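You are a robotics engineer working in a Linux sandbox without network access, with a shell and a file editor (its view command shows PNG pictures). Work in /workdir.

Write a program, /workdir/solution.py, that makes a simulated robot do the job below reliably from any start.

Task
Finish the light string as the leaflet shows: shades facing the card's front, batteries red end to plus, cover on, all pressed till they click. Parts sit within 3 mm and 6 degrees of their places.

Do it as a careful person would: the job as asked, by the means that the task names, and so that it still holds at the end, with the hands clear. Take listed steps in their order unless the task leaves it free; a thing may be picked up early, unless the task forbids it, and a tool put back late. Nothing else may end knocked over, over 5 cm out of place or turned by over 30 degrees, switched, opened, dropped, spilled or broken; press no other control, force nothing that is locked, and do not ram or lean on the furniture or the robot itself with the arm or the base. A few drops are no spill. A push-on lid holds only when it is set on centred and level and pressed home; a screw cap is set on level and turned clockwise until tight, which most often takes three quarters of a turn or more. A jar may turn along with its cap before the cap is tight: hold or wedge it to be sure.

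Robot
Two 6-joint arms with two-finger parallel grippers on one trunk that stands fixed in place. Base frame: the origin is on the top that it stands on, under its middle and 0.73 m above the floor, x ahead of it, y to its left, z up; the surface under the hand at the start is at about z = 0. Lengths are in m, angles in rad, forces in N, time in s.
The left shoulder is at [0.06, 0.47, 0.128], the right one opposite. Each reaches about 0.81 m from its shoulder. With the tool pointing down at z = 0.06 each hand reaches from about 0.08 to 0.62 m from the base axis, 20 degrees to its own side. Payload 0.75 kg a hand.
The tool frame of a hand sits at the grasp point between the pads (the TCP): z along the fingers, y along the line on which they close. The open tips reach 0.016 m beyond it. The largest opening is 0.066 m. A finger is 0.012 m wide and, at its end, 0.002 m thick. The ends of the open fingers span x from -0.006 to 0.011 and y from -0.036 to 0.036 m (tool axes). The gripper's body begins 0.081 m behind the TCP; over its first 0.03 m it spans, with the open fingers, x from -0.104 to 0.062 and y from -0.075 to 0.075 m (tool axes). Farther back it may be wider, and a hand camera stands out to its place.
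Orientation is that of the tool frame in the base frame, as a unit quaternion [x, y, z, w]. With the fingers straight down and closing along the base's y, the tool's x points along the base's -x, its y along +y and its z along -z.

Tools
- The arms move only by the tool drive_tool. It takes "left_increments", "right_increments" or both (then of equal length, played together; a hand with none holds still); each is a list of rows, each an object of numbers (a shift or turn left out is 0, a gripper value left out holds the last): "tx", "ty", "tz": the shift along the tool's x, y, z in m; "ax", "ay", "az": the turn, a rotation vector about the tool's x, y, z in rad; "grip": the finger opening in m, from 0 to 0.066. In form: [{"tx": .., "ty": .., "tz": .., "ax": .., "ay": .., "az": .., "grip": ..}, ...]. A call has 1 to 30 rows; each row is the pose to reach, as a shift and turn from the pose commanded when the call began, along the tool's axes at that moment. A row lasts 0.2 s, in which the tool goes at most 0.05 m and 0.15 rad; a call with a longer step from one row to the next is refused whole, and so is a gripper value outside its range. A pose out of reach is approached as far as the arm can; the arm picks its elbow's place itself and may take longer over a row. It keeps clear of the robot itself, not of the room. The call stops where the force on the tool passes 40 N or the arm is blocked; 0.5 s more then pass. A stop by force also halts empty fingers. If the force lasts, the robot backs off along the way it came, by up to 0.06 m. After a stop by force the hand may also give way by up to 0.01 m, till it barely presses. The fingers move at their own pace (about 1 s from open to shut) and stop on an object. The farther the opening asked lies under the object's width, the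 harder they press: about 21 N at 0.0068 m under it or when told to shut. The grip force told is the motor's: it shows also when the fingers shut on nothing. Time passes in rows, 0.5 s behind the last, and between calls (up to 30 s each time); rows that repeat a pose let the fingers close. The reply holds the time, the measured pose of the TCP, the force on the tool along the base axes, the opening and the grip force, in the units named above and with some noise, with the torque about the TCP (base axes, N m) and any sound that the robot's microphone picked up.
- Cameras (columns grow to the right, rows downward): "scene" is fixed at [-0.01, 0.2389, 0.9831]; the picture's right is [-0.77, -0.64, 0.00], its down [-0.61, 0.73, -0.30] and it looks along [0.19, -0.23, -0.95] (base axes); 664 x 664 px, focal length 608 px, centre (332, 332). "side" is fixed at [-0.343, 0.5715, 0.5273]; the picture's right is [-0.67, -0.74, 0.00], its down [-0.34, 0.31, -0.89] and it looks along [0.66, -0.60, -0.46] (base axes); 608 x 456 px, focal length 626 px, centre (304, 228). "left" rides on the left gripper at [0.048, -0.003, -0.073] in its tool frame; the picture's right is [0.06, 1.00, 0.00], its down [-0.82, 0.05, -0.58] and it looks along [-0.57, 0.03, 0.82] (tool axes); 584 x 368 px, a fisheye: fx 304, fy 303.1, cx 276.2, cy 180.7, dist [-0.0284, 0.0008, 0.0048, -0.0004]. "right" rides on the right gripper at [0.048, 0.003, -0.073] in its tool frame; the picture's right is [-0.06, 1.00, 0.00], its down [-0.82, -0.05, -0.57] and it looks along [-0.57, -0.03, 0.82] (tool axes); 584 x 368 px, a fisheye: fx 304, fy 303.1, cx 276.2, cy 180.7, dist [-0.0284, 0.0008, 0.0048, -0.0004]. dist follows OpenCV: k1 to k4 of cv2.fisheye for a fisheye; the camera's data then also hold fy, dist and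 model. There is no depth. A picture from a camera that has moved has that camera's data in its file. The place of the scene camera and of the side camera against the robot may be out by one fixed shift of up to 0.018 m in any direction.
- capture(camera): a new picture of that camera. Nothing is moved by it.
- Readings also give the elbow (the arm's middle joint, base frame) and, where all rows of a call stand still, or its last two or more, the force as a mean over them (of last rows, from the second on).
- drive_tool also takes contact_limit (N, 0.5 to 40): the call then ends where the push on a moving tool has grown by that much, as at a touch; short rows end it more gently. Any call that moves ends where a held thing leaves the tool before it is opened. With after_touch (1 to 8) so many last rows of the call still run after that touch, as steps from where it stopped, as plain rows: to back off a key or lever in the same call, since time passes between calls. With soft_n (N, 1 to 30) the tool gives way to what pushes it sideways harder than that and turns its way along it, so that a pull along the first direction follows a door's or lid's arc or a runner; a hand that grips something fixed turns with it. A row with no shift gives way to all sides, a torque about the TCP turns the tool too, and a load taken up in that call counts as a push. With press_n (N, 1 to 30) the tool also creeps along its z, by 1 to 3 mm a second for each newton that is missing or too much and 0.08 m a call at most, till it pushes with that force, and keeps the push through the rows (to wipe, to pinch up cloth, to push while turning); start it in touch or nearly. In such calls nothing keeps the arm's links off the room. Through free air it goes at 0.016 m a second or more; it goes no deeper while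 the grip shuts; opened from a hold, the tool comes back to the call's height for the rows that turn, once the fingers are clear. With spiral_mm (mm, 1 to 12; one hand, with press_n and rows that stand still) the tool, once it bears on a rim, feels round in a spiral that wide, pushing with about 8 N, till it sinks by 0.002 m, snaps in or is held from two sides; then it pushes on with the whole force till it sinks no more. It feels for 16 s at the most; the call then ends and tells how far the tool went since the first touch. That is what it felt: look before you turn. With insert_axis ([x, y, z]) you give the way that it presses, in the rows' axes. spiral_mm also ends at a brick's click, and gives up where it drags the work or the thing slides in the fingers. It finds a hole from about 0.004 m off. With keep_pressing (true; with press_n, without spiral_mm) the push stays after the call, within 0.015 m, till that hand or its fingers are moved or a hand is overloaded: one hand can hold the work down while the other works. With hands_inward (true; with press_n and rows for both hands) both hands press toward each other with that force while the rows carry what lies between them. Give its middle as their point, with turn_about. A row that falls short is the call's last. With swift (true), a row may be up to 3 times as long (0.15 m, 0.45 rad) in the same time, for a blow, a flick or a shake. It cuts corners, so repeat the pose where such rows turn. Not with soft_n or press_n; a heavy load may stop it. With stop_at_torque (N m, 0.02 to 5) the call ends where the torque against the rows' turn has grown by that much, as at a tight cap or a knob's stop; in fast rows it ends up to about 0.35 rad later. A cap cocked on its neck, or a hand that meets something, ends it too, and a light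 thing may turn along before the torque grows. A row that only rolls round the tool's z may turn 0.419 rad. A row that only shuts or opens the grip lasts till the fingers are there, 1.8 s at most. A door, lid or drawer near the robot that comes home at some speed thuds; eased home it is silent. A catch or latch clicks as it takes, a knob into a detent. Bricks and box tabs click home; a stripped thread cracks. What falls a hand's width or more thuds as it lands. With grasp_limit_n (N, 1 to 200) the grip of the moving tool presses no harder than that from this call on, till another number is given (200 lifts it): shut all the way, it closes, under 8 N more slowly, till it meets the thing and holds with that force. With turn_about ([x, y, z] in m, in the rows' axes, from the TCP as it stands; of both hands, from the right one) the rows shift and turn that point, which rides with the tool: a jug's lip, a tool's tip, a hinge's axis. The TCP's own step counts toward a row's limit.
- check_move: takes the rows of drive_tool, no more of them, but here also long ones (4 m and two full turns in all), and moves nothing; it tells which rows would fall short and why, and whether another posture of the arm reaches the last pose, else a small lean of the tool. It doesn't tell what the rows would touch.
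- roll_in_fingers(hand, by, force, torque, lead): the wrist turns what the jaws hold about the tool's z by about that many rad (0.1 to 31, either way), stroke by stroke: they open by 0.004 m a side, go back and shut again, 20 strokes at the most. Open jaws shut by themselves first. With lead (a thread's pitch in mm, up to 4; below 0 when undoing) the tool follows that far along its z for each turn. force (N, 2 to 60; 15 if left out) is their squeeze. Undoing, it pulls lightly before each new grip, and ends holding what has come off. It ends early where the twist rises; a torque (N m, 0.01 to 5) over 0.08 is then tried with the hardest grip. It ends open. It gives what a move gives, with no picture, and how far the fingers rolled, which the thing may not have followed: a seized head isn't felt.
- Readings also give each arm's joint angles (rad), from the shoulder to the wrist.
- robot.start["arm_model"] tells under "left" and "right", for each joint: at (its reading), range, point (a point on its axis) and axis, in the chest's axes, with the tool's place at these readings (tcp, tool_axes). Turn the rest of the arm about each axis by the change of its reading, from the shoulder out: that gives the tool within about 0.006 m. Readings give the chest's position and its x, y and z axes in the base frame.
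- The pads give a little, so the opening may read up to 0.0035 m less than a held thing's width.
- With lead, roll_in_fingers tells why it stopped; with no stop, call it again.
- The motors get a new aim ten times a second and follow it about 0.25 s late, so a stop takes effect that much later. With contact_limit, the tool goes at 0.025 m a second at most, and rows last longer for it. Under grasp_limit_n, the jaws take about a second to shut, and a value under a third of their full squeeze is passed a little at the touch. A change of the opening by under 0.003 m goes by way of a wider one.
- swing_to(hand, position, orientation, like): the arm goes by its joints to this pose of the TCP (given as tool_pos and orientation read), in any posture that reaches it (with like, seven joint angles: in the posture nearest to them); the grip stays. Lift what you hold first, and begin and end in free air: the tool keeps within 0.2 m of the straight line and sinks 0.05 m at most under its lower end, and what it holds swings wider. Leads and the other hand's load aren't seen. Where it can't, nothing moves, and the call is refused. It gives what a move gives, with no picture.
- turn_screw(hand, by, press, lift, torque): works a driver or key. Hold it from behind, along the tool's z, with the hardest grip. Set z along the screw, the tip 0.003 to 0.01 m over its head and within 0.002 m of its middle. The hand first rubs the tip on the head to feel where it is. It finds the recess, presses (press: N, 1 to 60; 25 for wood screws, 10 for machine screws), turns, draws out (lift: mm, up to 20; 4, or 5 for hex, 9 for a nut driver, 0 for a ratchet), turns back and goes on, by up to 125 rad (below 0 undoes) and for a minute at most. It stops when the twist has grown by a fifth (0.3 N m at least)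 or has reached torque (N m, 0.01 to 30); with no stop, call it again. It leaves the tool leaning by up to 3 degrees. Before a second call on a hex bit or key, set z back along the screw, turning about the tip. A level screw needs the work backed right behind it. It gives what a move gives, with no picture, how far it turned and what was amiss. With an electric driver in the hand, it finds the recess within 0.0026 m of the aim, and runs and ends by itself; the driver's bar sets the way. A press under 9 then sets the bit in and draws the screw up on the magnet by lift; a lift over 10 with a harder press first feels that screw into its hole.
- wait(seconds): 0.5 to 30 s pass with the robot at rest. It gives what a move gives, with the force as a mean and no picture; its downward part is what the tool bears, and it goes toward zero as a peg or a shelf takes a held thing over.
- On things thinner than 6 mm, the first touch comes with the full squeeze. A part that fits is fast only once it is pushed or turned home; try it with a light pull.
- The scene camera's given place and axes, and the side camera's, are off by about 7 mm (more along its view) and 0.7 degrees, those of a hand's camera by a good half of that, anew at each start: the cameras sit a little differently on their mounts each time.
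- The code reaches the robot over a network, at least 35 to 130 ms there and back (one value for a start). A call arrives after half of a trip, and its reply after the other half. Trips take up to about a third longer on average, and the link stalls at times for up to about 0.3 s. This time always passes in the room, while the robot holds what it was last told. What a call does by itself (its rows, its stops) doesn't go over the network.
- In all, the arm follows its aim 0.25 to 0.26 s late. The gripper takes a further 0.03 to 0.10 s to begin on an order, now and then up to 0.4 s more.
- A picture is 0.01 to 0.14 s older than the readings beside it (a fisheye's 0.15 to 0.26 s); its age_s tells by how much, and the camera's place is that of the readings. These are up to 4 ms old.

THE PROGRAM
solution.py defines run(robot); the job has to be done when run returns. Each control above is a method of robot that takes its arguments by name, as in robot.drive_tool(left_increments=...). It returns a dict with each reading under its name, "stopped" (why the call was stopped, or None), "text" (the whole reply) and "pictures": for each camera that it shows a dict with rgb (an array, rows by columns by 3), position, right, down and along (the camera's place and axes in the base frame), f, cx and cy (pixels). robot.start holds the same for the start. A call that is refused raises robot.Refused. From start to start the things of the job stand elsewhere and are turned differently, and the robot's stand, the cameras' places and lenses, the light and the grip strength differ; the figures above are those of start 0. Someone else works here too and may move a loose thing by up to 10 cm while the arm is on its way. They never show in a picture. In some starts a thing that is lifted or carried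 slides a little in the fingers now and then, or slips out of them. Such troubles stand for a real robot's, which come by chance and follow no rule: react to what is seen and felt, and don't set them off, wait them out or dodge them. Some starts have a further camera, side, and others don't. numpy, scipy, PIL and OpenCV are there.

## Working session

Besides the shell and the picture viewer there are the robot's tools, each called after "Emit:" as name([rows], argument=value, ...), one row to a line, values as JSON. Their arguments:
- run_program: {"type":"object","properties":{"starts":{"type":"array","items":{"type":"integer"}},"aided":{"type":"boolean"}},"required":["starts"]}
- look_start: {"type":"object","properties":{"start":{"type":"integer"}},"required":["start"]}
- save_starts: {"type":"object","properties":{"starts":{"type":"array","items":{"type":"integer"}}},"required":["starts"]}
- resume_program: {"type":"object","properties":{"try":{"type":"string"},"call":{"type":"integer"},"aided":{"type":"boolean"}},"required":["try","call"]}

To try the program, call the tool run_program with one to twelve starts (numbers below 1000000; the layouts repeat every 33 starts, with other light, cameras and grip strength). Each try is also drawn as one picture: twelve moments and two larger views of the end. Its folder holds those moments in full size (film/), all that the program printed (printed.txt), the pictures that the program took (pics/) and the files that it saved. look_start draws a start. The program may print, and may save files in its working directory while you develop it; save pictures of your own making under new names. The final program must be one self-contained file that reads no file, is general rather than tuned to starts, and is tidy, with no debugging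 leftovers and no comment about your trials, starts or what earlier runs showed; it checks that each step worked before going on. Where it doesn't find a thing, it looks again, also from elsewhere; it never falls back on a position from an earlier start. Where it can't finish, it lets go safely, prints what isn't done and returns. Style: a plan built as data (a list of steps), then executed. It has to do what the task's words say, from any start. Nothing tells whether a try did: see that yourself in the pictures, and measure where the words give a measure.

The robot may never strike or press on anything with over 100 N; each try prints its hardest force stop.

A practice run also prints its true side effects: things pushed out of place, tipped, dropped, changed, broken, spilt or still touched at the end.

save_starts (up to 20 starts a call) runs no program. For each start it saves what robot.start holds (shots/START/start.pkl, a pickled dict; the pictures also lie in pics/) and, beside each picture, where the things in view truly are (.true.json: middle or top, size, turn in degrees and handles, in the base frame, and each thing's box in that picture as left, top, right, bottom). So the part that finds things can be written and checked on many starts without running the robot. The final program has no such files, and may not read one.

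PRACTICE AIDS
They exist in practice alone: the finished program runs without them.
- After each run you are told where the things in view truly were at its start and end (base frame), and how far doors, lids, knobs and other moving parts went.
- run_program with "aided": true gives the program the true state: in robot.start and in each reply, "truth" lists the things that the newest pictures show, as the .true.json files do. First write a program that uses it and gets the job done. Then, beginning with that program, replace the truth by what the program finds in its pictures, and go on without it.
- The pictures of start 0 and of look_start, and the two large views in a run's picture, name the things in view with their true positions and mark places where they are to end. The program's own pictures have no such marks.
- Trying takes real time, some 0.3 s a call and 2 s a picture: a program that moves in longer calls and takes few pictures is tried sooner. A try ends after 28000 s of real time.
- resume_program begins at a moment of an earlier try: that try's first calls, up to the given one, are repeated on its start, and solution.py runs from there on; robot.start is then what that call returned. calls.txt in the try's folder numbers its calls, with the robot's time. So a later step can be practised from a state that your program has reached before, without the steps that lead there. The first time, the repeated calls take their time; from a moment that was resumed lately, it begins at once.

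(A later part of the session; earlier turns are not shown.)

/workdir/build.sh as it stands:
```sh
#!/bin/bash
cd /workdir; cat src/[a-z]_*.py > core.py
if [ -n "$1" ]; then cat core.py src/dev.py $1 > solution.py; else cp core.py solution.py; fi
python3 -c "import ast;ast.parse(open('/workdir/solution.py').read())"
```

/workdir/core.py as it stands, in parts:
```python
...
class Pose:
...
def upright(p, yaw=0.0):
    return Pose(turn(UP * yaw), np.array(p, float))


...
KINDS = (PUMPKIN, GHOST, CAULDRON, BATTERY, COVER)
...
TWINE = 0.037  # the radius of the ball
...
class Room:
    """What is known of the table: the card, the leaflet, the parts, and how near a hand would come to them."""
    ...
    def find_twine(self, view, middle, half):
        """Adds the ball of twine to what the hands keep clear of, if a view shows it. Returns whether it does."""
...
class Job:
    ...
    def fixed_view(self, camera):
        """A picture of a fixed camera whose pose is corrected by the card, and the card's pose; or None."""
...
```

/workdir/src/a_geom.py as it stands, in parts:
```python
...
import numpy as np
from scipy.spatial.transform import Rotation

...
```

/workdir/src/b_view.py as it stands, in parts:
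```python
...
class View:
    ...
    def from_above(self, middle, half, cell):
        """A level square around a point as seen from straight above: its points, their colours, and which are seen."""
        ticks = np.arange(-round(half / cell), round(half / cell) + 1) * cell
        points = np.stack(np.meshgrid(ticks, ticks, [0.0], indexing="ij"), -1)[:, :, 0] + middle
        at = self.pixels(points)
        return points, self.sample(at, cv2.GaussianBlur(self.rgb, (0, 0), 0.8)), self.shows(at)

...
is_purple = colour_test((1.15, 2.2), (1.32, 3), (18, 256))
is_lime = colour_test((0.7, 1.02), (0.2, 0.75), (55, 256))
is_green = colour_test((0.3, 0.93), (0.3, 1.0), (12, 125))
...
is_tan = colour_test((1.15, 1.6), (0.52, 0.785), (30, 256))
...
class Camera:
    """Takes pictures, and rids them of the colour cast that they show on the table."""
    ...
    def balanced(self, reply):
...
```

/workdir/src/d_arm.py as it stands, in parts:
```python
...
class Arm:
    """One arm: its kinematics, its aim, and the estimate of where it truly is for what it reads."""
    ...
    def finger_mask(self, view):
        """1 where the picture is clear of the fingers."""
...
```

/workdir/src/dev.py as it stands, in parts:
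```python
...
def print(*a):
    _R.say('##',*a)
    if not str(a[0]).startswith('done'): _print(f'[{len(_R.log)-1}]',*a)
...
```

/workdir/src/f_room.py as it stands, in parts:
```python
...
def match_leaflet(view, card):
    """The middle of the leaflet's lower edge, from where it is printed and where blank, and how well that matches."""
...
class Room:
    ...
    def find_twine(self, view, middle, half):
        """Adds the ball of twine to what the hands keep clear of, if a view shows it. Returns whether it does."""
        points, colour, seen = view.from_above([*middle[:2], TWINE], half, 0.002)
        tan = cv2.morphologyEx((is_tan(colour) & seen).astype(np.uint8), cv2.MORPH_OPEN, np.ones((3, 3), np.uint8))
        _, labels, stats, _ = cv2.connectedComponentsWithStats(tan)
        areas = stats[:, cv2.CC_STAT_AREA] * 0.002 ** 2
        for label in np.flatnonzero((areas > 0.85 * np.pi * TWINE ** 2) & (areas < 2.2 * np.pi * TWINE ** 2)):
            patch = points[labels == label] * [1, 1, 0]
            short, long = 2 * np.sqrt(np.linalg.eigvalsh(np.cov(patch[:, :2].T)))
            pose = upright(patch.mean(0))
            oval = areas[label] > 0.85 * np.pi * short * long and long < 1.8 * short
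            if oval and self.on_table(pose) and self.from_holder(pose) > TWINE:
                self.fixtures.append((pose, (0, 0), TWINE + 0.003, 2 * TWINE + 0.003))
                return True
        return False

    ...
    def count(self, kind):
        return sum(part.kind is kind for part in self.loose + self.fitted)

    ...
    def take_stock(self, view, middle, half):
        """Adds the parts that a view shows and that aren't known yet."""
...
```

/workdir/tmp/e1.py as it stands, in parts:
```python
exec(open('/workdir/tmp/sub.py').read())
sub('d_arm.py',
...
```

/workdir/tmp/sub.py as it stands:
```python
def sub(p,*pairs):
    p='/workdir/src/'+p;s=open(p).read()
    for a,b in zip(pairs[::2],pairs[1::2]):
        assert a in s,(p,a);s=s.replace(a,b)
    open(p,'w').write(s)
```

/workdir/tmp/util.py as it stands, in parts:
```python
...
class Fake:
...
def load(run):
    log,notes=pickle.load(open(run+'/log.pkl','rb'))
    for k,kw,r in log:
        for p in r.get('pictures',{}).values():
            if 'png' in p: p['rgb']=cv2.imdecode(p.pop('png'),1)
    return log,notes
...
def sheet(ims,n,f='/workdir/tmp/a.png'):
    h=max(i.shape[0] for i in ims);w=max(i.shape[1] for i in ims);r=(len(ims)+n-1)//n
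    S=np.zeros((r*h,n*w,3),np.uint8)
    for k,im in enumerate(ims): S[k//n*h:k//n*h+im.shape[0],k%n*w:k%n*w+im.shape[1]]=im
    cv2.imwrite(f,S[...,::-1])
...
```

```bash
cd /workdir; sed -i 's/is_lime = colour_test((0.7, 1.02)/is_lime = colour_test((0.7, 1.05)/' src/b_view.py; ./build.sh exp/none.py; cat tmp/tw3.py; cat tmp/surv.py; cat tmp/plan.py; cat tmp/replay.py; cat tmp/sum.py
```

```text
exec(open('/workdir/tmp/util.py').read())
O=pickle.load(open('tmp/ov.pkl','rb'));E=[];no=[]
for i in O:
    v=View(start(i)['pictures']['scene']);v.pose=Pose(*O[i][0]);card=Pose(*O[i][1]);tw=O[i][2]
    room=Room(card,match_leaflet(v,card)[0]);room.take_stock(v,card.p,.5)
    f=room.find_twine(v,card.p,.56)
    e=np.linalg.norm((room.fixtures[-1][0].p-tw)[:2]) if f else 0
    E.append(e)
    if not f: no.append(i)
    if e>.012: print(i,e)
print(no,np.percentile(E,[50,90,100]))
# hand views of the sweeps
for run in ('026_start14','026_start505','026_start59'):
    log,notes=load('runs/'+run);L=open('runs/'+run+'/trace.txt').read().split('\n')
    C={n['call']:n for n in notes if n['t']=='card'};card=Pose(*[n for n in notes if n['t']=='card' and n['arm']][0]['card']);out=[]
    for l in L:
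        if 'twine' in l:
            c=int(l[1:l.index(']')]);n=C.get(c)
            if not n or not n['arm'] or c<17: continue
            v=View(log[c][2]['pictures'][n['arm']]);v.pose=Pose(*n['prior']);m=np.array([float(x) for x in l.split('[')[2].rstrip(']').split()])/1000
            a=Arm(Fake(log[0][2]),n['arm']);v.clear=a.finger_mask(v)
            room=Room(card,upright([1,0,0]));f=room.find_twine(v,m,.2);out.append(((m[:2]*1000).round().tolist(),(room.fixtures[-1][0].p[:2]*1000).round().tolist() if f else None))
    print(run,out)
    v=View(log[3][2]['pictures']['scene']) if log[3][0]=='capture' else None
    n=[n for n in notes if n['t']=='card'][0];v=View(log[n['call']][2]['pictures']['scene']);v.pose=card@Pose(*n['card']).inv()@Pose(*n['cam'])
    room=Room(card,upright([1,0,0]));print(' overview',room.find_twine(v,card.p,.56),room.fixtures[-1][0].p)
exec(open('/workdir/tmp/util.py').read())
import os,core
ids=[int(a) for a in sys.argv[2:]] or sorted(int(x) for x in os.listdir('/workdir/shots') if x.isdigit())
cam=sys.argv[1];ALL=sorted(int(x) for x in os.listdir('/workdir/shots') if x.isdigit())
cnt=[0]
_t=core.track_card
def tc(*a):
    r=_t(*a);cnt[0]=r[1];return r
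core.track_card=tc
for i in ids:
    st=start(i);r=Fake(st);r.capture=lambda camera:st
    job=Job(r);f=job.fixed_view(cam,None)
    if not f: print(i,'NO CARD',cnt[0]);continue
    v,card=f
    T=things(i)+[t for j in ALL if j%33==i%33 for t in things(j)]
    tc_=np.array(([t['centre'] for t in T if 'card' in t['name']]+[[*(np.round((card.p[:2]-[.225,.04])/.05)*.05+[.225,.04]),0]])[0])
    off=(card.p-tc_)*[1,1,0]
    toW=lambda p: card@((np.array(p)-tc_)*[1,1,0])
    lf,sc=match_leaflet(v,card);L=[t for t in T if t['name']=='leaflet'][0]
    a=np.radians(L['yaw']+90);foot=toW(np.array(L['centre'])-flat(a)*L['size'][1]/2)
    d=(lf.p-foot)@turn(UP*a)
    room=Room(card,lf);room.take_stock(v,card.p,.5)
    TT=[t for t in T if any(k.name in t['name'] for k in KINDS)]
    kn=lambda t:'cover' if 'cover' in t['name'] else t['name'].split()[0]
    err=[min([np.linalg.norm((toW(t['centre'])-p.pose.p)[:2]) for t in TT if kn(t)==p.kind.name]+[1]) for p in room.loose]
    false=[(p.kind.name,round(p.score,2),(p.pose.p[:2]*1000).round().tolist()) for p,e in zip(room.loose,err) if e>.025]
    miss=[k.name[:3] for k in KINDS for _ in range(k.count-sum(p.kind is k and e<=.025 for p,e in zip(room.loose,err)))]
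    bad=cnt[0]<200 or abs(d[0])>.015 or abs(d[1])>.03 or abs(np.degrees(lf.yaw-card.yaw-a))>4 or false or miss
    if bad: print(i,'n',cnt[0],'off',(off[:2]*1000).round(),'yaw %.1f'%np.degrees(card.yaw),'leaf',(d[:2]*1000).round(),'%.0f %.2f'%(np.degrees(lf.yaw-card.yaw-a),sc),'maxerr %.0f'%(1000*max([e for e in err if e<=.025]+[0])),'miss',miss,'false',false,flush=True)
exec(open('/workdir/tmp/util.py').read())
import time
K={'pumpkin shade':PUMPKIN,'ghost shade':GHOST,'cauldron shade':CAULDRON,'battery':BATTERY,'battery cover':COVER}
for i in (map(int,sys.argv[1:]) if sys.argv[1:] else range(33)):
    if not named(i,'card'): continue
    t0=time.time()
    st=start(i);job=Job(Fake(st));job.can_work=lambda *a:True;c=named(i,'card')[0]['centre'];card=upright([c[0],c[1],CARD_TOP])
    L=named(i,'leaflet')[0];f=upright(np.array(L['centre'])*[1,1,0],np.radians(L['yaw']+90))@upright([-.088,0,0])
    room=job.room=Room(card,f);job.overview=View(st['pictures']['scene'])
    for t in things(i):
        if t['name'] in K: room.loose.append(Part(K[t['name']],upright([*t['centre'][:2],.004*(t['name']=='battery')],np.radians(t['yaw']+90)),studied=True,turned=True))
    out=[];tw=named(i,"twine");room.fixtures+=[(upright(np.array(t["centre"])*[1,1,0]),(0,0),.045,.077) for t in tw]
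    for name,_,(kind,place,way) in PLAN[1:]:
        seat=card@upright(place);tool=(seat@kind.grasp()).shifted(UP*(CARRY-seat.p[2]))
        able=[a for a in job.nearest(seat.p) if room.allows(a,tool,margin=.004,bounds_only=True)]
        if not able: out.append('UNREACH');continue
        if not any(p.kind is kind for p in room.loose): out.append('-');continue
        part=job.choose(kind,able[0]);near=job.nearest(part.pose.p)[0]
        s=kind.name[:3]
        nv=len(list(islice(job.viewpoints(near,part.pose.p,lambda y:0,0),4)))
        if nv<4: s+=f'(views{nv})'
        ch=next(((a,d,g) for d,arms in((True,able),(False,job.nearest(part.pose.p))) for a in arms for g in job.grasps(a,part,d)),None)
        room.loose.remove(part)
        if ch is None: out.append(s+' NOGRASP');continue
        a,d,(pose,(yw,pt,rl,_))=ch;g=kind.grasp(kind.squared(yw),pt)
        if rl: s+=f' roll{rl}'
        if not d:
            a.load=Part(kind,g.inv());pl=next(job.free_places(a,able[0]),None)
            s+=f':{a.name[0]}>{able[0].name[0]} y{np.degrees(yw):.0f} p{np.degrees(pt):.0f} '+('NOPLACE' if pl is None else f'{pl.p[:2]}');a.load=None
        room.fitted.append(Part(kind,seat));out.append(s)
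    print(i,card.p[:2],' | '.join(out),'%.0fs'%(time.time()-t0))
# replay(run,N): runs that run's own solution.py on its logged replies up to call N; returns (module dict, job, frames)
exec(open('/workdir/tmp/util.py').read())
import types
class Stop(BaseException): pass
def replay(run,N):
    run=glob.glob(f'/workdir/runs/{run}')[0];log,_=load(run)
    m=types.ModuleType('sol');sys.modules['sol']=m
    exec(open(run+'/solution.py').read().split('# ======== dev harness')[0],m.__dict__)
    m.print=lambda *a:None
    class R:
        Refused=Fake.Refused;start=log[0][2];i=0;free=False
        def __getattr__(s,k):
            def f(**kw):
                if s.free: return {'text':'ok'}
                s.i+=1
                if s.i>N: raise Stop
                assert log[s.i][0]==k,(s.i,k,log[s.i][0]);return log[s.i][2]
            return f
    r=R();src=open(run+'/solution.py').read()
    if 'FORCED' in src:
        drops=[int(l[1:l.index(']')]) for l in open(run+'/trace.txt') if 'FORCED' in l];dr=m.Arm.drive
        def lossy(arm,aims,grip=None,touching=False):
            if r.i+3 in drops and arm.load and grip is None and not touching:
                dr(arm,aims[:len(log[r.i+1][1][arm.name+'_increments'])-2]);dr(arm,[arm.aim],min(arm.width+.007,m.OPEN),True);dr(arm,[arm.aim],0,True);raise m.Trouble('forced')
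            return dr(arm,aims,grip,touching)
        m.Arm.drive=lossy
    for l in src.split('\n'):
        if l.startswith('PLAN[1:7]'): exec(l,m.__dict__)
    try: m.run(r)
    except Stop:
        tb=sys.exc_info()[2];fr={}
        while tb: fr[tb.tb_frame.f_code.co_name]=tb.tb_frame.f_locals;tb=tb.tb_next
    r.free=True
    return m,fr['run']['job'],fr,log

def upgrade(job):
    """The replayed job with the classes of the present core.py."""
    import core;K={k.name:k for k in core.KINDS};seen=set()
    def up(o):
        if type(o).__name__=='Kind': return K[o.name]
        if id(o) in seen: return o
        seen.add(id(o))
        if isinstance(o,list): o[:]=[up(x) for x in o]
        elif isinstance(o,(tuple,set)): return type(o)(up(x) for x in o)
        elif type(o).__module__=='sol' and hasattr(core,type(o).__name__):
            o.__class__=getattr(core,type(o).__name__)
            for k,v in list(o.__dict__.items()):
                if k not in('robot','reply','model'): o.__dict__[k]=up(v)
        return o
    return up(job)
def savejob(run,N,frame='fetch'):
    m,job,fr,log=replay(run,N);part=fr.get(frame,{}).get('part');job=upgrade(job)
    for a in job.arms: a.robot=None;a.reply=None
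    job.robot=None
    class P(pickle.Pickler):
        def persistent_id(s,o): return o.name if type(o).__name__=='Kind' else None
    with open(f'/workdir/tmp/job_{run}_{N}.pkl','wb') as f: P(f).dump((job,part))
def loadjob(run,N):
    class U(pickle.Unpickler):
        def persistent_load(s,n): return {k.name:k for k in KINDS}[n]
    job,part=U(open(f'/workdir/tmp/job_{run}_{N}.pkl','rb')).load()
    class R:
        def check_move(s,**k): return {'text':'ok'}
    job.robot=R()
    for a in job.arms: a.robot=job.robot
    job.make_room=lambda arm:None
    return job,part
import sys,glob,re,collections
for run in sorted(g for a in sys.argv[1:] for g in glob.glob(f'/workdir/runs/{a}*')):
    L=open(run+'/trace.txt').read().split('\n')
    heard=collections.Counter(re.findall(r"heard: ([^']*)",'\n'.join(L)))
    other=[l[:170] for l in L if ('##' in l and 'done:' not in l) or (("['" in l or '["' in l) and 'heard' not in l and 'stock' not in l)]
    steps=[];cur=[]
    for l in L:
        if 'SET_ON' in l: cur=['']
        if '  lower' in l and cur: cur.append(('T' if 'True' in l else 'f')+re.search(r'left (-?[\d.]+)',l)[1].split('.')[0])
        if 'SET_DOWN' in l: cur=[]
        if 'ADJUST' in l and cur: cur.append('ADJ')
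        if 'PRESS' in l and cur: cur.append('P')
        if '## done' in l and cur: steps.append(','.join(cur[1:]));cur=[]
    print(run.split('/')[-1],dict(heard),'stage',sum('SET_DOWN' in l for l in L),'search',sum('SEARCH' in l for l in L),'twine',sum('twine' in l for l in L),[l.split('True')[1] for l in L if 'twine True' in l],'|',' '.join(steps))
    for o in other[:14]: print('     ',o)
```

```bash
cd /workdir; python3 tmp/sum.py 027 | cut -c1-260; sed -i 's/f=job.fixed_view(cam,None)/f=job.fixed_view(Camera(r,cam))/; s/room.take_stock(v,card.p,.5)$/room.take_stock(v,card.p,.5);tf=room.find_twine(v,card.p,.56);te=min(np.linalg.norm((toW(t["centre"])-room.fixtures[-1][0].p)[:2]) for t in T if "twine" in t["name"])/; s/or false or miss$/or false or miss or not tf or te>.015/; s/,flush=True)/,"twine",tf,round(te,3),flush=True)/' tmp/surv.py; time python3 tmp/surv.py scene
```

```text
027_start2012 {'snap': 9} stage 2 search 0 twine 1 [' [261.2 430.6   0. ]'] | T0 T0 T0 T0 T-0 T0 f3,P,T-1 f2,P,T-1 T-0
027_start2013 {'snap': 9} stage 2 search 0 twine 1 [' [267.6 437.2   0. ]'] | T0 T-0 T-0 T1 f12,T0 T0 f3,P,T-0 f2,P,T-0 T0
027_start2014 {'snap': 9} stage 2 search 0 twine 1 [' [238.5 492.3   0. ]'] | T-0 T0 T1 T1 T-0 f12,T0 f3,P,T-0 f3,P,T0 T0
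027_start2015 {'snap': 9} stage 2 search 0 twine 1 [' [286.6 414.1   0. ]'] | T0 T0 T0 T0 f12,T-0 T-0 f1,P,T0 f3,P,T-0 T-0
027_start2016 {'snap': 9} stage 1 search 0 twine 1 [' [207.2 400.7   0. ]'] | T0 T0 T0 T-0 T-0 T0 f3,P,T-1 f3,P,T-1 T-0
027_start2017 {'snap': 9} stage 2 search 0 twine 1 [' [245.2 457.2   0. ]'] | T0 T0 T0 f12,f12,T0 T-0 T0 f3,P,T-0 f3,P,T-1 T0
027_start2018 {'snap': 9} stage 2 search 0 twine 1 [' [245.  435.2   0. ]'] | T0 T0 T0 T0 T-0 f12,T0 f4,P,T0 f3,P,T-0 T-0
027_start2019 {'snap': 9} stage 2 search 0 twine 1 [' [219.4 433.9   0. ]'] | T0 T0 T1 T1 T-0 T0 f3,P,T0 f2,P,T-0 f6,T0
027_start2020 {'snap': 9} stage 3 search 0 twine 1 [' [265.2 388.    0. ]'] | T-0 T-0 T1 T0 T-0 T-0 f3,P,T1 T-0 f6,f6,f6,f6,T-0
027_start2021 {'snap': 4} stage 5 search 0 twine 1 [' [220.1 406.9   0. ]'] | T0 T0 T0 T1
      [266] ## fit a cauldron on bulb 3: the cauldron is not in the fingers as it should be
      [328] ## fit a cauldron on bulb 3: the cauldron is not in the fingers as it should be
      [389] ## fit a cauldron on bulb 3: the cauldron is not in the fingers as it should be
      [454] ## fit a cauldron on bulb 3: the cauldron is not in the fingers as it should be
      [520] ## fit a cauldron on bulb 3: the cauldron is not in the fingers as it should be
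      [555] ## NOT DONE: fit a cauldron on bulb 3
      [555] ## NOT DONE: fit a cauldron on bulb 6
      [555] ## NOT DONE: fit the rear battery
      [555] ## NOT DONE: fit the front battery
      [555] ## NOT DONE: fit the cover
027_start2022 {'snap': 9} stage 1 search 0 twine 1 [' [206.6 469.1   0. ]'] | T-0 T0 T1 T0 T0 T0 f1,P,T0 f2,P,T-0 T-0
027_start2023 {'snap': 9} stage 1 search 0 twine 1 [' [224.8 447.4   0. ]'] | T0 T0 T0 T2 T0 T0 f3,P,T1 f4,P,T-0 T-0
4 n 554 off [1. 2.] yaw 0.3 leaf [4. 7.] -0 0.60 maxerr 4 miss ['pum'] false [] twine True 0.003
5 n 502 off [4. 8.] yaw -0.1 leaf [6. 5.] -2 0.73 maxerr 3 miss ['pum'] false [] twine True 0.002
6 n 548 off [13. -9.] yaw -0.1 leaf [  75. -320.] -3 0.63 maxerr 3 miss ['pum'] false [('pumpkin', 0.72, [690.0, 85.0])] twine True 0.001
8 n 564 off [ 8. -7.] yaw 0.2 leaf [0. 8.] -4 0.49 maxerr 8 miss [] false [] twine True 0.002
9 n 562 off [ -1. -14.] yaw 0.2 leaf [6. 4.] -2 0.56 maxerr 3 miss [] false [] twine False 0.504
11 n 506 off [-7. -2.] yaw -0.6 leaf [ 6. 11.] -2 0.67 maxerr 3 miss ['pum'] false [] twine True 0.002
13 n 375 off [12. 12.] yaw -0.3 leaf [7. 0.] -1 0.99 maxerr 6 miss ['gho'] false [('ghost', 0.48, [267.0, 176.0])] twine True 0.001
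16 n 472 off [7. 6.] yaw -0.3 leaf [7. 6.] -2 0.88 maxerr 3 miss ['bat', 'bat'] false [] twine True 0.002
19 n 552 off [12.  6.] yaw -0.2 leaf [1. 1.] -2 0.66 maxerr 3 miss ['pum'] false [] twine True 0.002
20 n 519 off [14. 11.] yaw 0.1 leaf [ 2. -1.] -1 0.67 maxerr 5 miss [] false [] twine False 0.527
22 n 455 off [-9. 21.] yaw 0.2 leaf [10.  1.] -0 0.59 maxerr 6 miss [] false [] twine False 0.532
23 n 501 off [-8.  1.] yaw -0.2 leaf [ 3. 12.] -2 0.58 maxerr 7 miss ['bat'] false [] twine True 0.002
25 n 563 off [  7. -14.] yaw -0.6 leaf [9. 6.] 3 0.71 maxerr 3 miss ['pum'] false [] twine True 0.002
26 n 501 off [-7. -7.] yaw 0.4 leaf [4. 0.] -0 0.94 maxerr 3 miss ['pum', 'gho', 'bat'] false [('ghost', 0.47, [36.0, -7.0])] twine True 0.002
28 n 488 off [ 6. -6.] yaw -0.0 leaf [187. 304.] -17 0.56 maxerr 3 miss [] false [] twine True 0.001
29 n 527 off [-8.  8.] yaw 0.5 leaf [  9. 102.] -5 0.70 maxerr 7 miss [] false [] twine True 0.003
30 NO CARD 26
31 n 141 off [  4. -15.] yaw 0.2 leaf [-1. 51.] -2 0.99 maxerr 0 miss ['pum', 'pum', 'gho', 'gho', 'cau', 'cau', 'bat', 'bat', 'cov'] false [('pumpkin', 1.0, [151.0, -325.0]), ('cover', 1.0, [103.0, -177.0]), ('cauldron', 0.93, [349.0, 327.0]), ('ghost', 0.9, [209.0, 375.0]), ('pumpkin', 0.89, [71.0, 257.0]), ('cauldron', 0.85, [75.0, 343.0]), ('ghost', 0.81, [97.0, -85.0])] twine True 0.05
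32 n 568 off [-12.   8.] yaw -0.1 leaf [4. 1.] -1 0.74 maxerr 3 miss ['pum'] false [] twine True 0.002
34 n 495 off [-10.   2.] yaw -0.2 leaf [ 4. -2.] -1 0.60 maxerr 3 miss ['pum', 'bat'] false [] twine True 0.002
35 n 561 off [-21.   4.] yaw 0.1 leaf [ 2. -1.] -1 0.86 maxerr 2 miss ['cau'] false [] twine False 0.488
36 n 541 off [ 3. -1.] yaw -0.1 leaf [140.  20.] 0 0.77 maxerr 4 miss [] false [] twine True 0.003
37 n 498 off [ 0. -3.] yaw 0.2 leaf [4. 8.] -0 0.91 maxerr 9 miss ['bat'] false [] twine True 0.002
39 n 422 off [-6. -8.] yaw 0.3 leaf [4. 3.] -1 0.83 maxerr 8 miss [] false [] twine False 0.5
40 n 510 off [  7. -11.] yaw -1.1 leaf [5. 7.] -3 0.60 maxerr 4 miss ['gho'] false [] twine True 0.006
42 n 519 off [ -9. -11.] yaw 0.2 leaf [ 6. -4.] -2 0.70 maxerr 3 miss ['pum'] false [] twine True 0.001
49 n 569 off [ 9. -2.] yaw 0.7 leaf [6. 1.] -3 0.66 maxerr 9 miss [] false [] twine False 0.52
52 n 470 off [14.  3.] yaw 0.0 leaf [2. 8.] -2 0.63 maxerr 5 miss [] false [] twine False 0.564
59 n 182 off [ -8. -16.] yaw -0.2 leaf [-0. 10.] -4 0.43 maxerr 4 miss ['bat', 'bat'] false [] twine True 0.002
67 n 515 off [ 6. -1.] yaw 0.4 leaf [ 23. 362.] 3 0.36 maxerr 3 miss [] false [] twine True 0.002
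68 n 558 off [-5. 13.] yaw -0.3 leaf [ 12. 105.] -3 0.69 maxerr 5 miss [] false [] twine True 0.002
101 n 493 off [-16.  -6.] yaw -0.2 leaf [  0. 113.] -3 0.65 maxerr 3 miss [] false [] twine True 0.002
404 n 564 off [ 7. -7.] yaw 0.6 leaf [121. 197.] 1 0.54 maxerr 4 miss [] false [] twine True 0.001
1010 n 565 off [ -1. -14.] yaw 0.1 leaf [-2. -1.] 1 0.60 maxerr 13 miss [] false [] twine False 0.527
22222 n 563 off [5. 2.] yaw -0.3 leaf [3. 0.] -1 0.66 maxerr 7 miss ['gho'] false [('ghost', 0.86, [426.0, 228.0])] twine False 0.534
33334 n 504 off [ 7. 11.] yaw 0.4 leaf [4. 7.] -0 0.78 maxerr 11 miss ['bat'] false [] twine True 0.001
44444 n 469 off [25. 16.] yaw 0.4 leaf [7. 1.] -0 0.71 maxerr 4 miss [] false [] twine False 0.53
55555 n 559 off [-12.  14.] yaw 0.7 leaf [6. 2.] -3 0.92 maxerr 4 miss ['bat'] false [] twine True 0.001
234567 n 535 off [-1.  2.] yaw -0.3 leaf [16. 12.] -8 0.65 maxerr 4 miss [] false [] twine True 0.003
456789 n 553 off [ 15. -21.] yaw -0.4 leaf [ 1. -5.] 0 0.48 maxerr 3 miss [] false [] twine False 0.499
real	2m40.893s
user	2m32.596s
sys	0m3.874s
```

```bash
cd /workdir; rm -f tmp/a.png; cat > tmp/tw4.py <<'E'
exec(open('/workdir/tmp/util.py').read())
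ims=[]
for run in ('026_start14','026_start505','026_start59'):
    log,notes=load('runs/'+run);L=open('runs/'+run+'/trace.txt').read().split('\n')
    C={n['call']:n for n in notes if n['t']=='card'};card=Pose(*[n for n in notes if n['t']=='card' and n['arm']][0]['card'])
    for l in L:
        if 'twine True' in l:
            c=int(l[1:l.index(']')]);n=C.get(c)
            if not n or not n['arm'] or c<17: continue
            a=Arm(Fake(log[0][2]),n['arm']);v=a.camera.balanced(log[c][2]);v.pose=Pose(*n['prior']);m=np.array([float(x) for x in l.split('[')[2].rstrip(']').split()])/1000
            v.clear=a.finger_mask(v)
            room=Room(card,upright([1,0,0]));f=room.find_twine(v,m,.16);print(run,l,f,room.fixtures[-1][0].p)
            pts,col,seen=v.from_above([*m[:2],TWINE],.16,.002)
            t=col.astype(np.uint8).copy();t[is_tan(col)&seen]=(0,255,0);t[~seen]//=3
            ims+=[v.rgb.astype(np.uint8),cv2.resize(t,None,fx=2,fy=2)]
sheet(ims,2)
E
python3 tmp/tw4.py
```

```text
026_start14 [53] twine True [224. 456.   0.] False [ 0.31 -0.07  0.01]
026_start505 [53] twine True [228. 446.   0.] False [ 0.29 -0.08  0.01]
026_start59 [75] twine True [222. 430.   0.] True [0.22 0.43 0.  ]
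```

View /workdir/tmp/a.png

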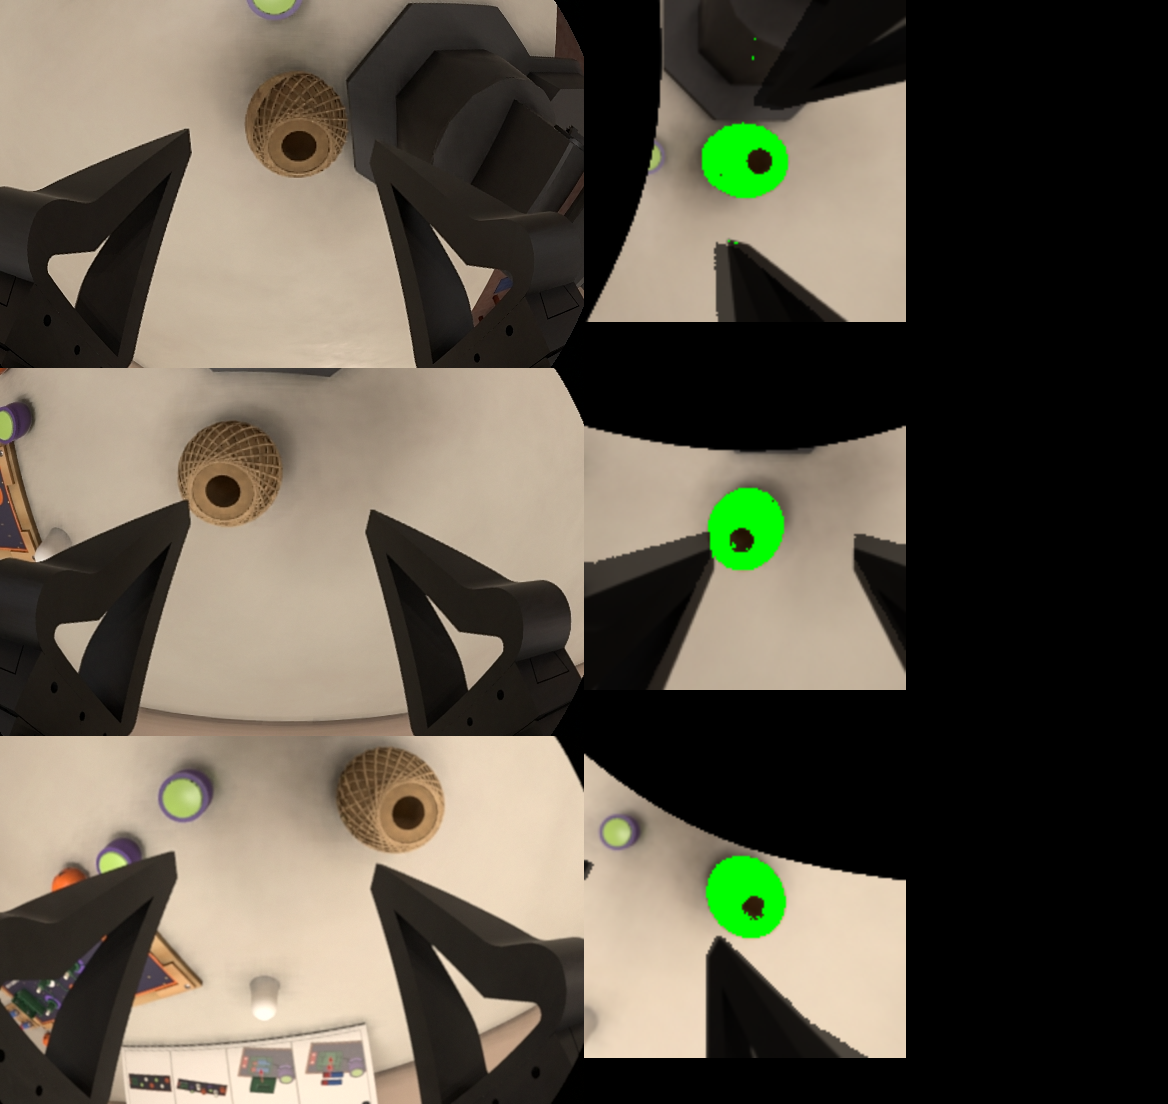

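```bash
cd /workdir; cat > tmp/e.py <<'E'
exec(open('/workdir/tmp/sub.py').read())
sub('a_geom.py','from scipy.spatial.transform','from scipy.ndimage import binary_fill_holes, binary_opening\nfrom scipy.spatial.transform')
sub('f_room.py','''        tan = cv2.morphologyEx((is_tan(colour) & seen).astype(np.uint8), cv2.MORPH_OPEN, np.ones((3, 3), np.uint8))
        _, labels, stats, _ = cv2.connectedComponentsWithStats(tan)
''','''        tan = binary_fill_holes(binary_opening(is_tan(colour) & seen, np.ones((3, 3))))
        _, labels, stats, _ = cv2.connectedComponentsWithStats(tan.astype(np.uint8))
''')
E
python3 tmp/e.py; ./build.sh exp/none.py; python3 tmp/tw4.py; cat > tmp/tw5.py <<'E'
exec(open('/workdir/tmp/util.py').read())
import re
for run in sorted(glob.glob('runs/02[0567]*')):
    log,notes=pickle.load(open(run+'/log.pkl','rb'))
    n=[n for n in notes if n['t']=='card'][0];card=Pose(*[n for n in notes if n['t']=='card' and n['arm']][0]['card'])
    for r in (log[0][2],log[n['call']][2]):
        p=r['pictures']['scene'];p['rgb']=cv2.imdecode(p['png'],1)
    rob=Fake(log[0][2]);rob.capture=lambda camera:log[n['call']][2]
    job=Job.__new__(Job);v,card=job.fixed_view(Camera(rob,'scene'))
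    lf,sc=match_leaflet(v,card);room=Room(card,lf);room.take_stock(v,card.p,.5);f=room.find_twine(v,card.p,.56)
    print(run[5:],'leaf %.2f'%sc,''.join(str(room.count(k)) for k in KINDS),'%.2f'%min(p.score for p in room.loose),(room.fixtures[-1][0].p-card.p)[:2] if f else 'NO TWINE',end=' || ')
E
python3 tmp/tw5.py
```

```text
026_start14 [53] twine True [224. 456.   0.] True [0.22 0.46 0.  ]
026_start505 [53] twine True [228. 446.   0.] True [0.23 0.45 0.  ]
026_start59 [75] twine True [222. 430.   0.] True [0.22 0.43 0.  ]
020_start53 leaf 0.99 22221 0.75 [-0.01  0.45] || 020_start54 leaf 1.00 22221 0.73 [-0.06  0.46] || 020_start55 leaf 0.99 22221 0.74 [0.01 0.46] || 020_start56 leaf 0.98 22221 0.79 [-0.01  0.46] || 020_start57 leaf 0.85 22221 0.78 [-0.02  0.45] || 020_start58 leaf 0.97 22221 0.80 [0.01 0.46] || 020_start59 leaf 0.97 22201 0.78 [-0.05  0.45] || 020_start60 leaf 0.98 22221 0.75 [0.   0.44] || 020_start61 leaf 0.96 22221 0.80 [0.02 0.43] || 020_start62 leaf 0.98 22221 0.73 [-0.06  0.42] || 020_start63 leaf 0.99 22221 0.76 [-0.06  0.42] || 020_start64 leaf 1.00 22221 0.70 [0.01 0.44] || 025_start2000 leaf 0.97 22221 0.46 [-0.02  0.45] || 025_start2001 leaf 0.97 22221 0.80 [-0.06  0.46] || 025_start2002 leaf 0.97 22221 0.76 [0.01 0.46] || 025_start2003 leaf 1.00 22221 0.79 [-0.01  0.46] || 025_start2004 leaf 0.98 22221 0.77 [-0.03  0.45] || 025_start2005 leaf 0.97 22221 0.77 [0.01 0.46] || 025_start2006 leaf 0.98 22221 0.75 [-0.05  0.45] || 025_start2007 leaf 0.97 21221 0.64 NO TWINE || 025_start2008 leaf 0.91 22221 0.75 [0.01 0.44] || 025_start2009 leaf 0.96 22221 0.79 [-0.07  0.42] || 025_start2010 leaf 0.97 22221 0.72 [-0.06  0.42] || 025_start2011 leaf 1.00 22221 0.47 [0.01 0.44] || 026_start0 leaf 0.98 22221 0.73 [-0.    0.44] || 026_start14 leaf 0.99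 22221 0.77 [-0.07  0.45] || 026_start16 leaf 0.98 22221 0.83 [-0.02  0.45] || 026_start20 leaf 0.99 22221 0.71 [-0.01  0.46] || 026_start2000 leaf 0.97 22221 0.46 [-0.02  0.45] || 026_start22222 leaf 1.00 22221 0.76 NO TWINE || 026_start31 leaf 0.99 22201 0.79 [0.01 0.44] || 026_start35 leaf 1.00 22221 0.66 [0.02 0.42] || 026_start39 leaf 0.98 22221 0.74 [-0.    0.43] || 026_start505 leaf 0.98 22221 0.63 [-0.04  0.46] || 026_start52 leaf 1.00 22221 0.78 [0.01 0.49] || 026_start59 leaf 0.97 22201 0.78 [-0.05  0.45] || 027_start2012 leaf 1.00 22221 0.77 [-0.02  0.43] || 027_start2013 leaf 0.98 22221 0.79 [-0.    0.44] || 027_start2014 leaf 0.98 22221 0.81 [-0.02  0.45] || 027_start2015 leaf 0.97 22221 0.77 [0.02 0.42] || 027_start2016 leaf 0.99 22221 0.79 [-0.07  0.42] || 027_start2017 leaf 1.00 22221 0.77 [-0.04  0.42] || 027_start2018 leaf 0.99 22221 0.77 [-0.02  0.45] || 027_start2019 leaf 1.00 22221 0.71 [-0.    0.43] || 027_start2020 leaf 0.98 22221 0.76 [0.01 0.45] || 027_start2021 leaf 1.00 22221 0.70 [-0.05  0.42] || 027_start2022 leaf 0.98 22221 0.78 [-0.01  0.43] || 027_start2023 leaf 1.00 22221 0.79 [-0.04  0.45] || 
```

```bash
cd /workdir; ./build.sh exp/none.py; cp -r src keep/src_028
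```

```text
(no output)
```

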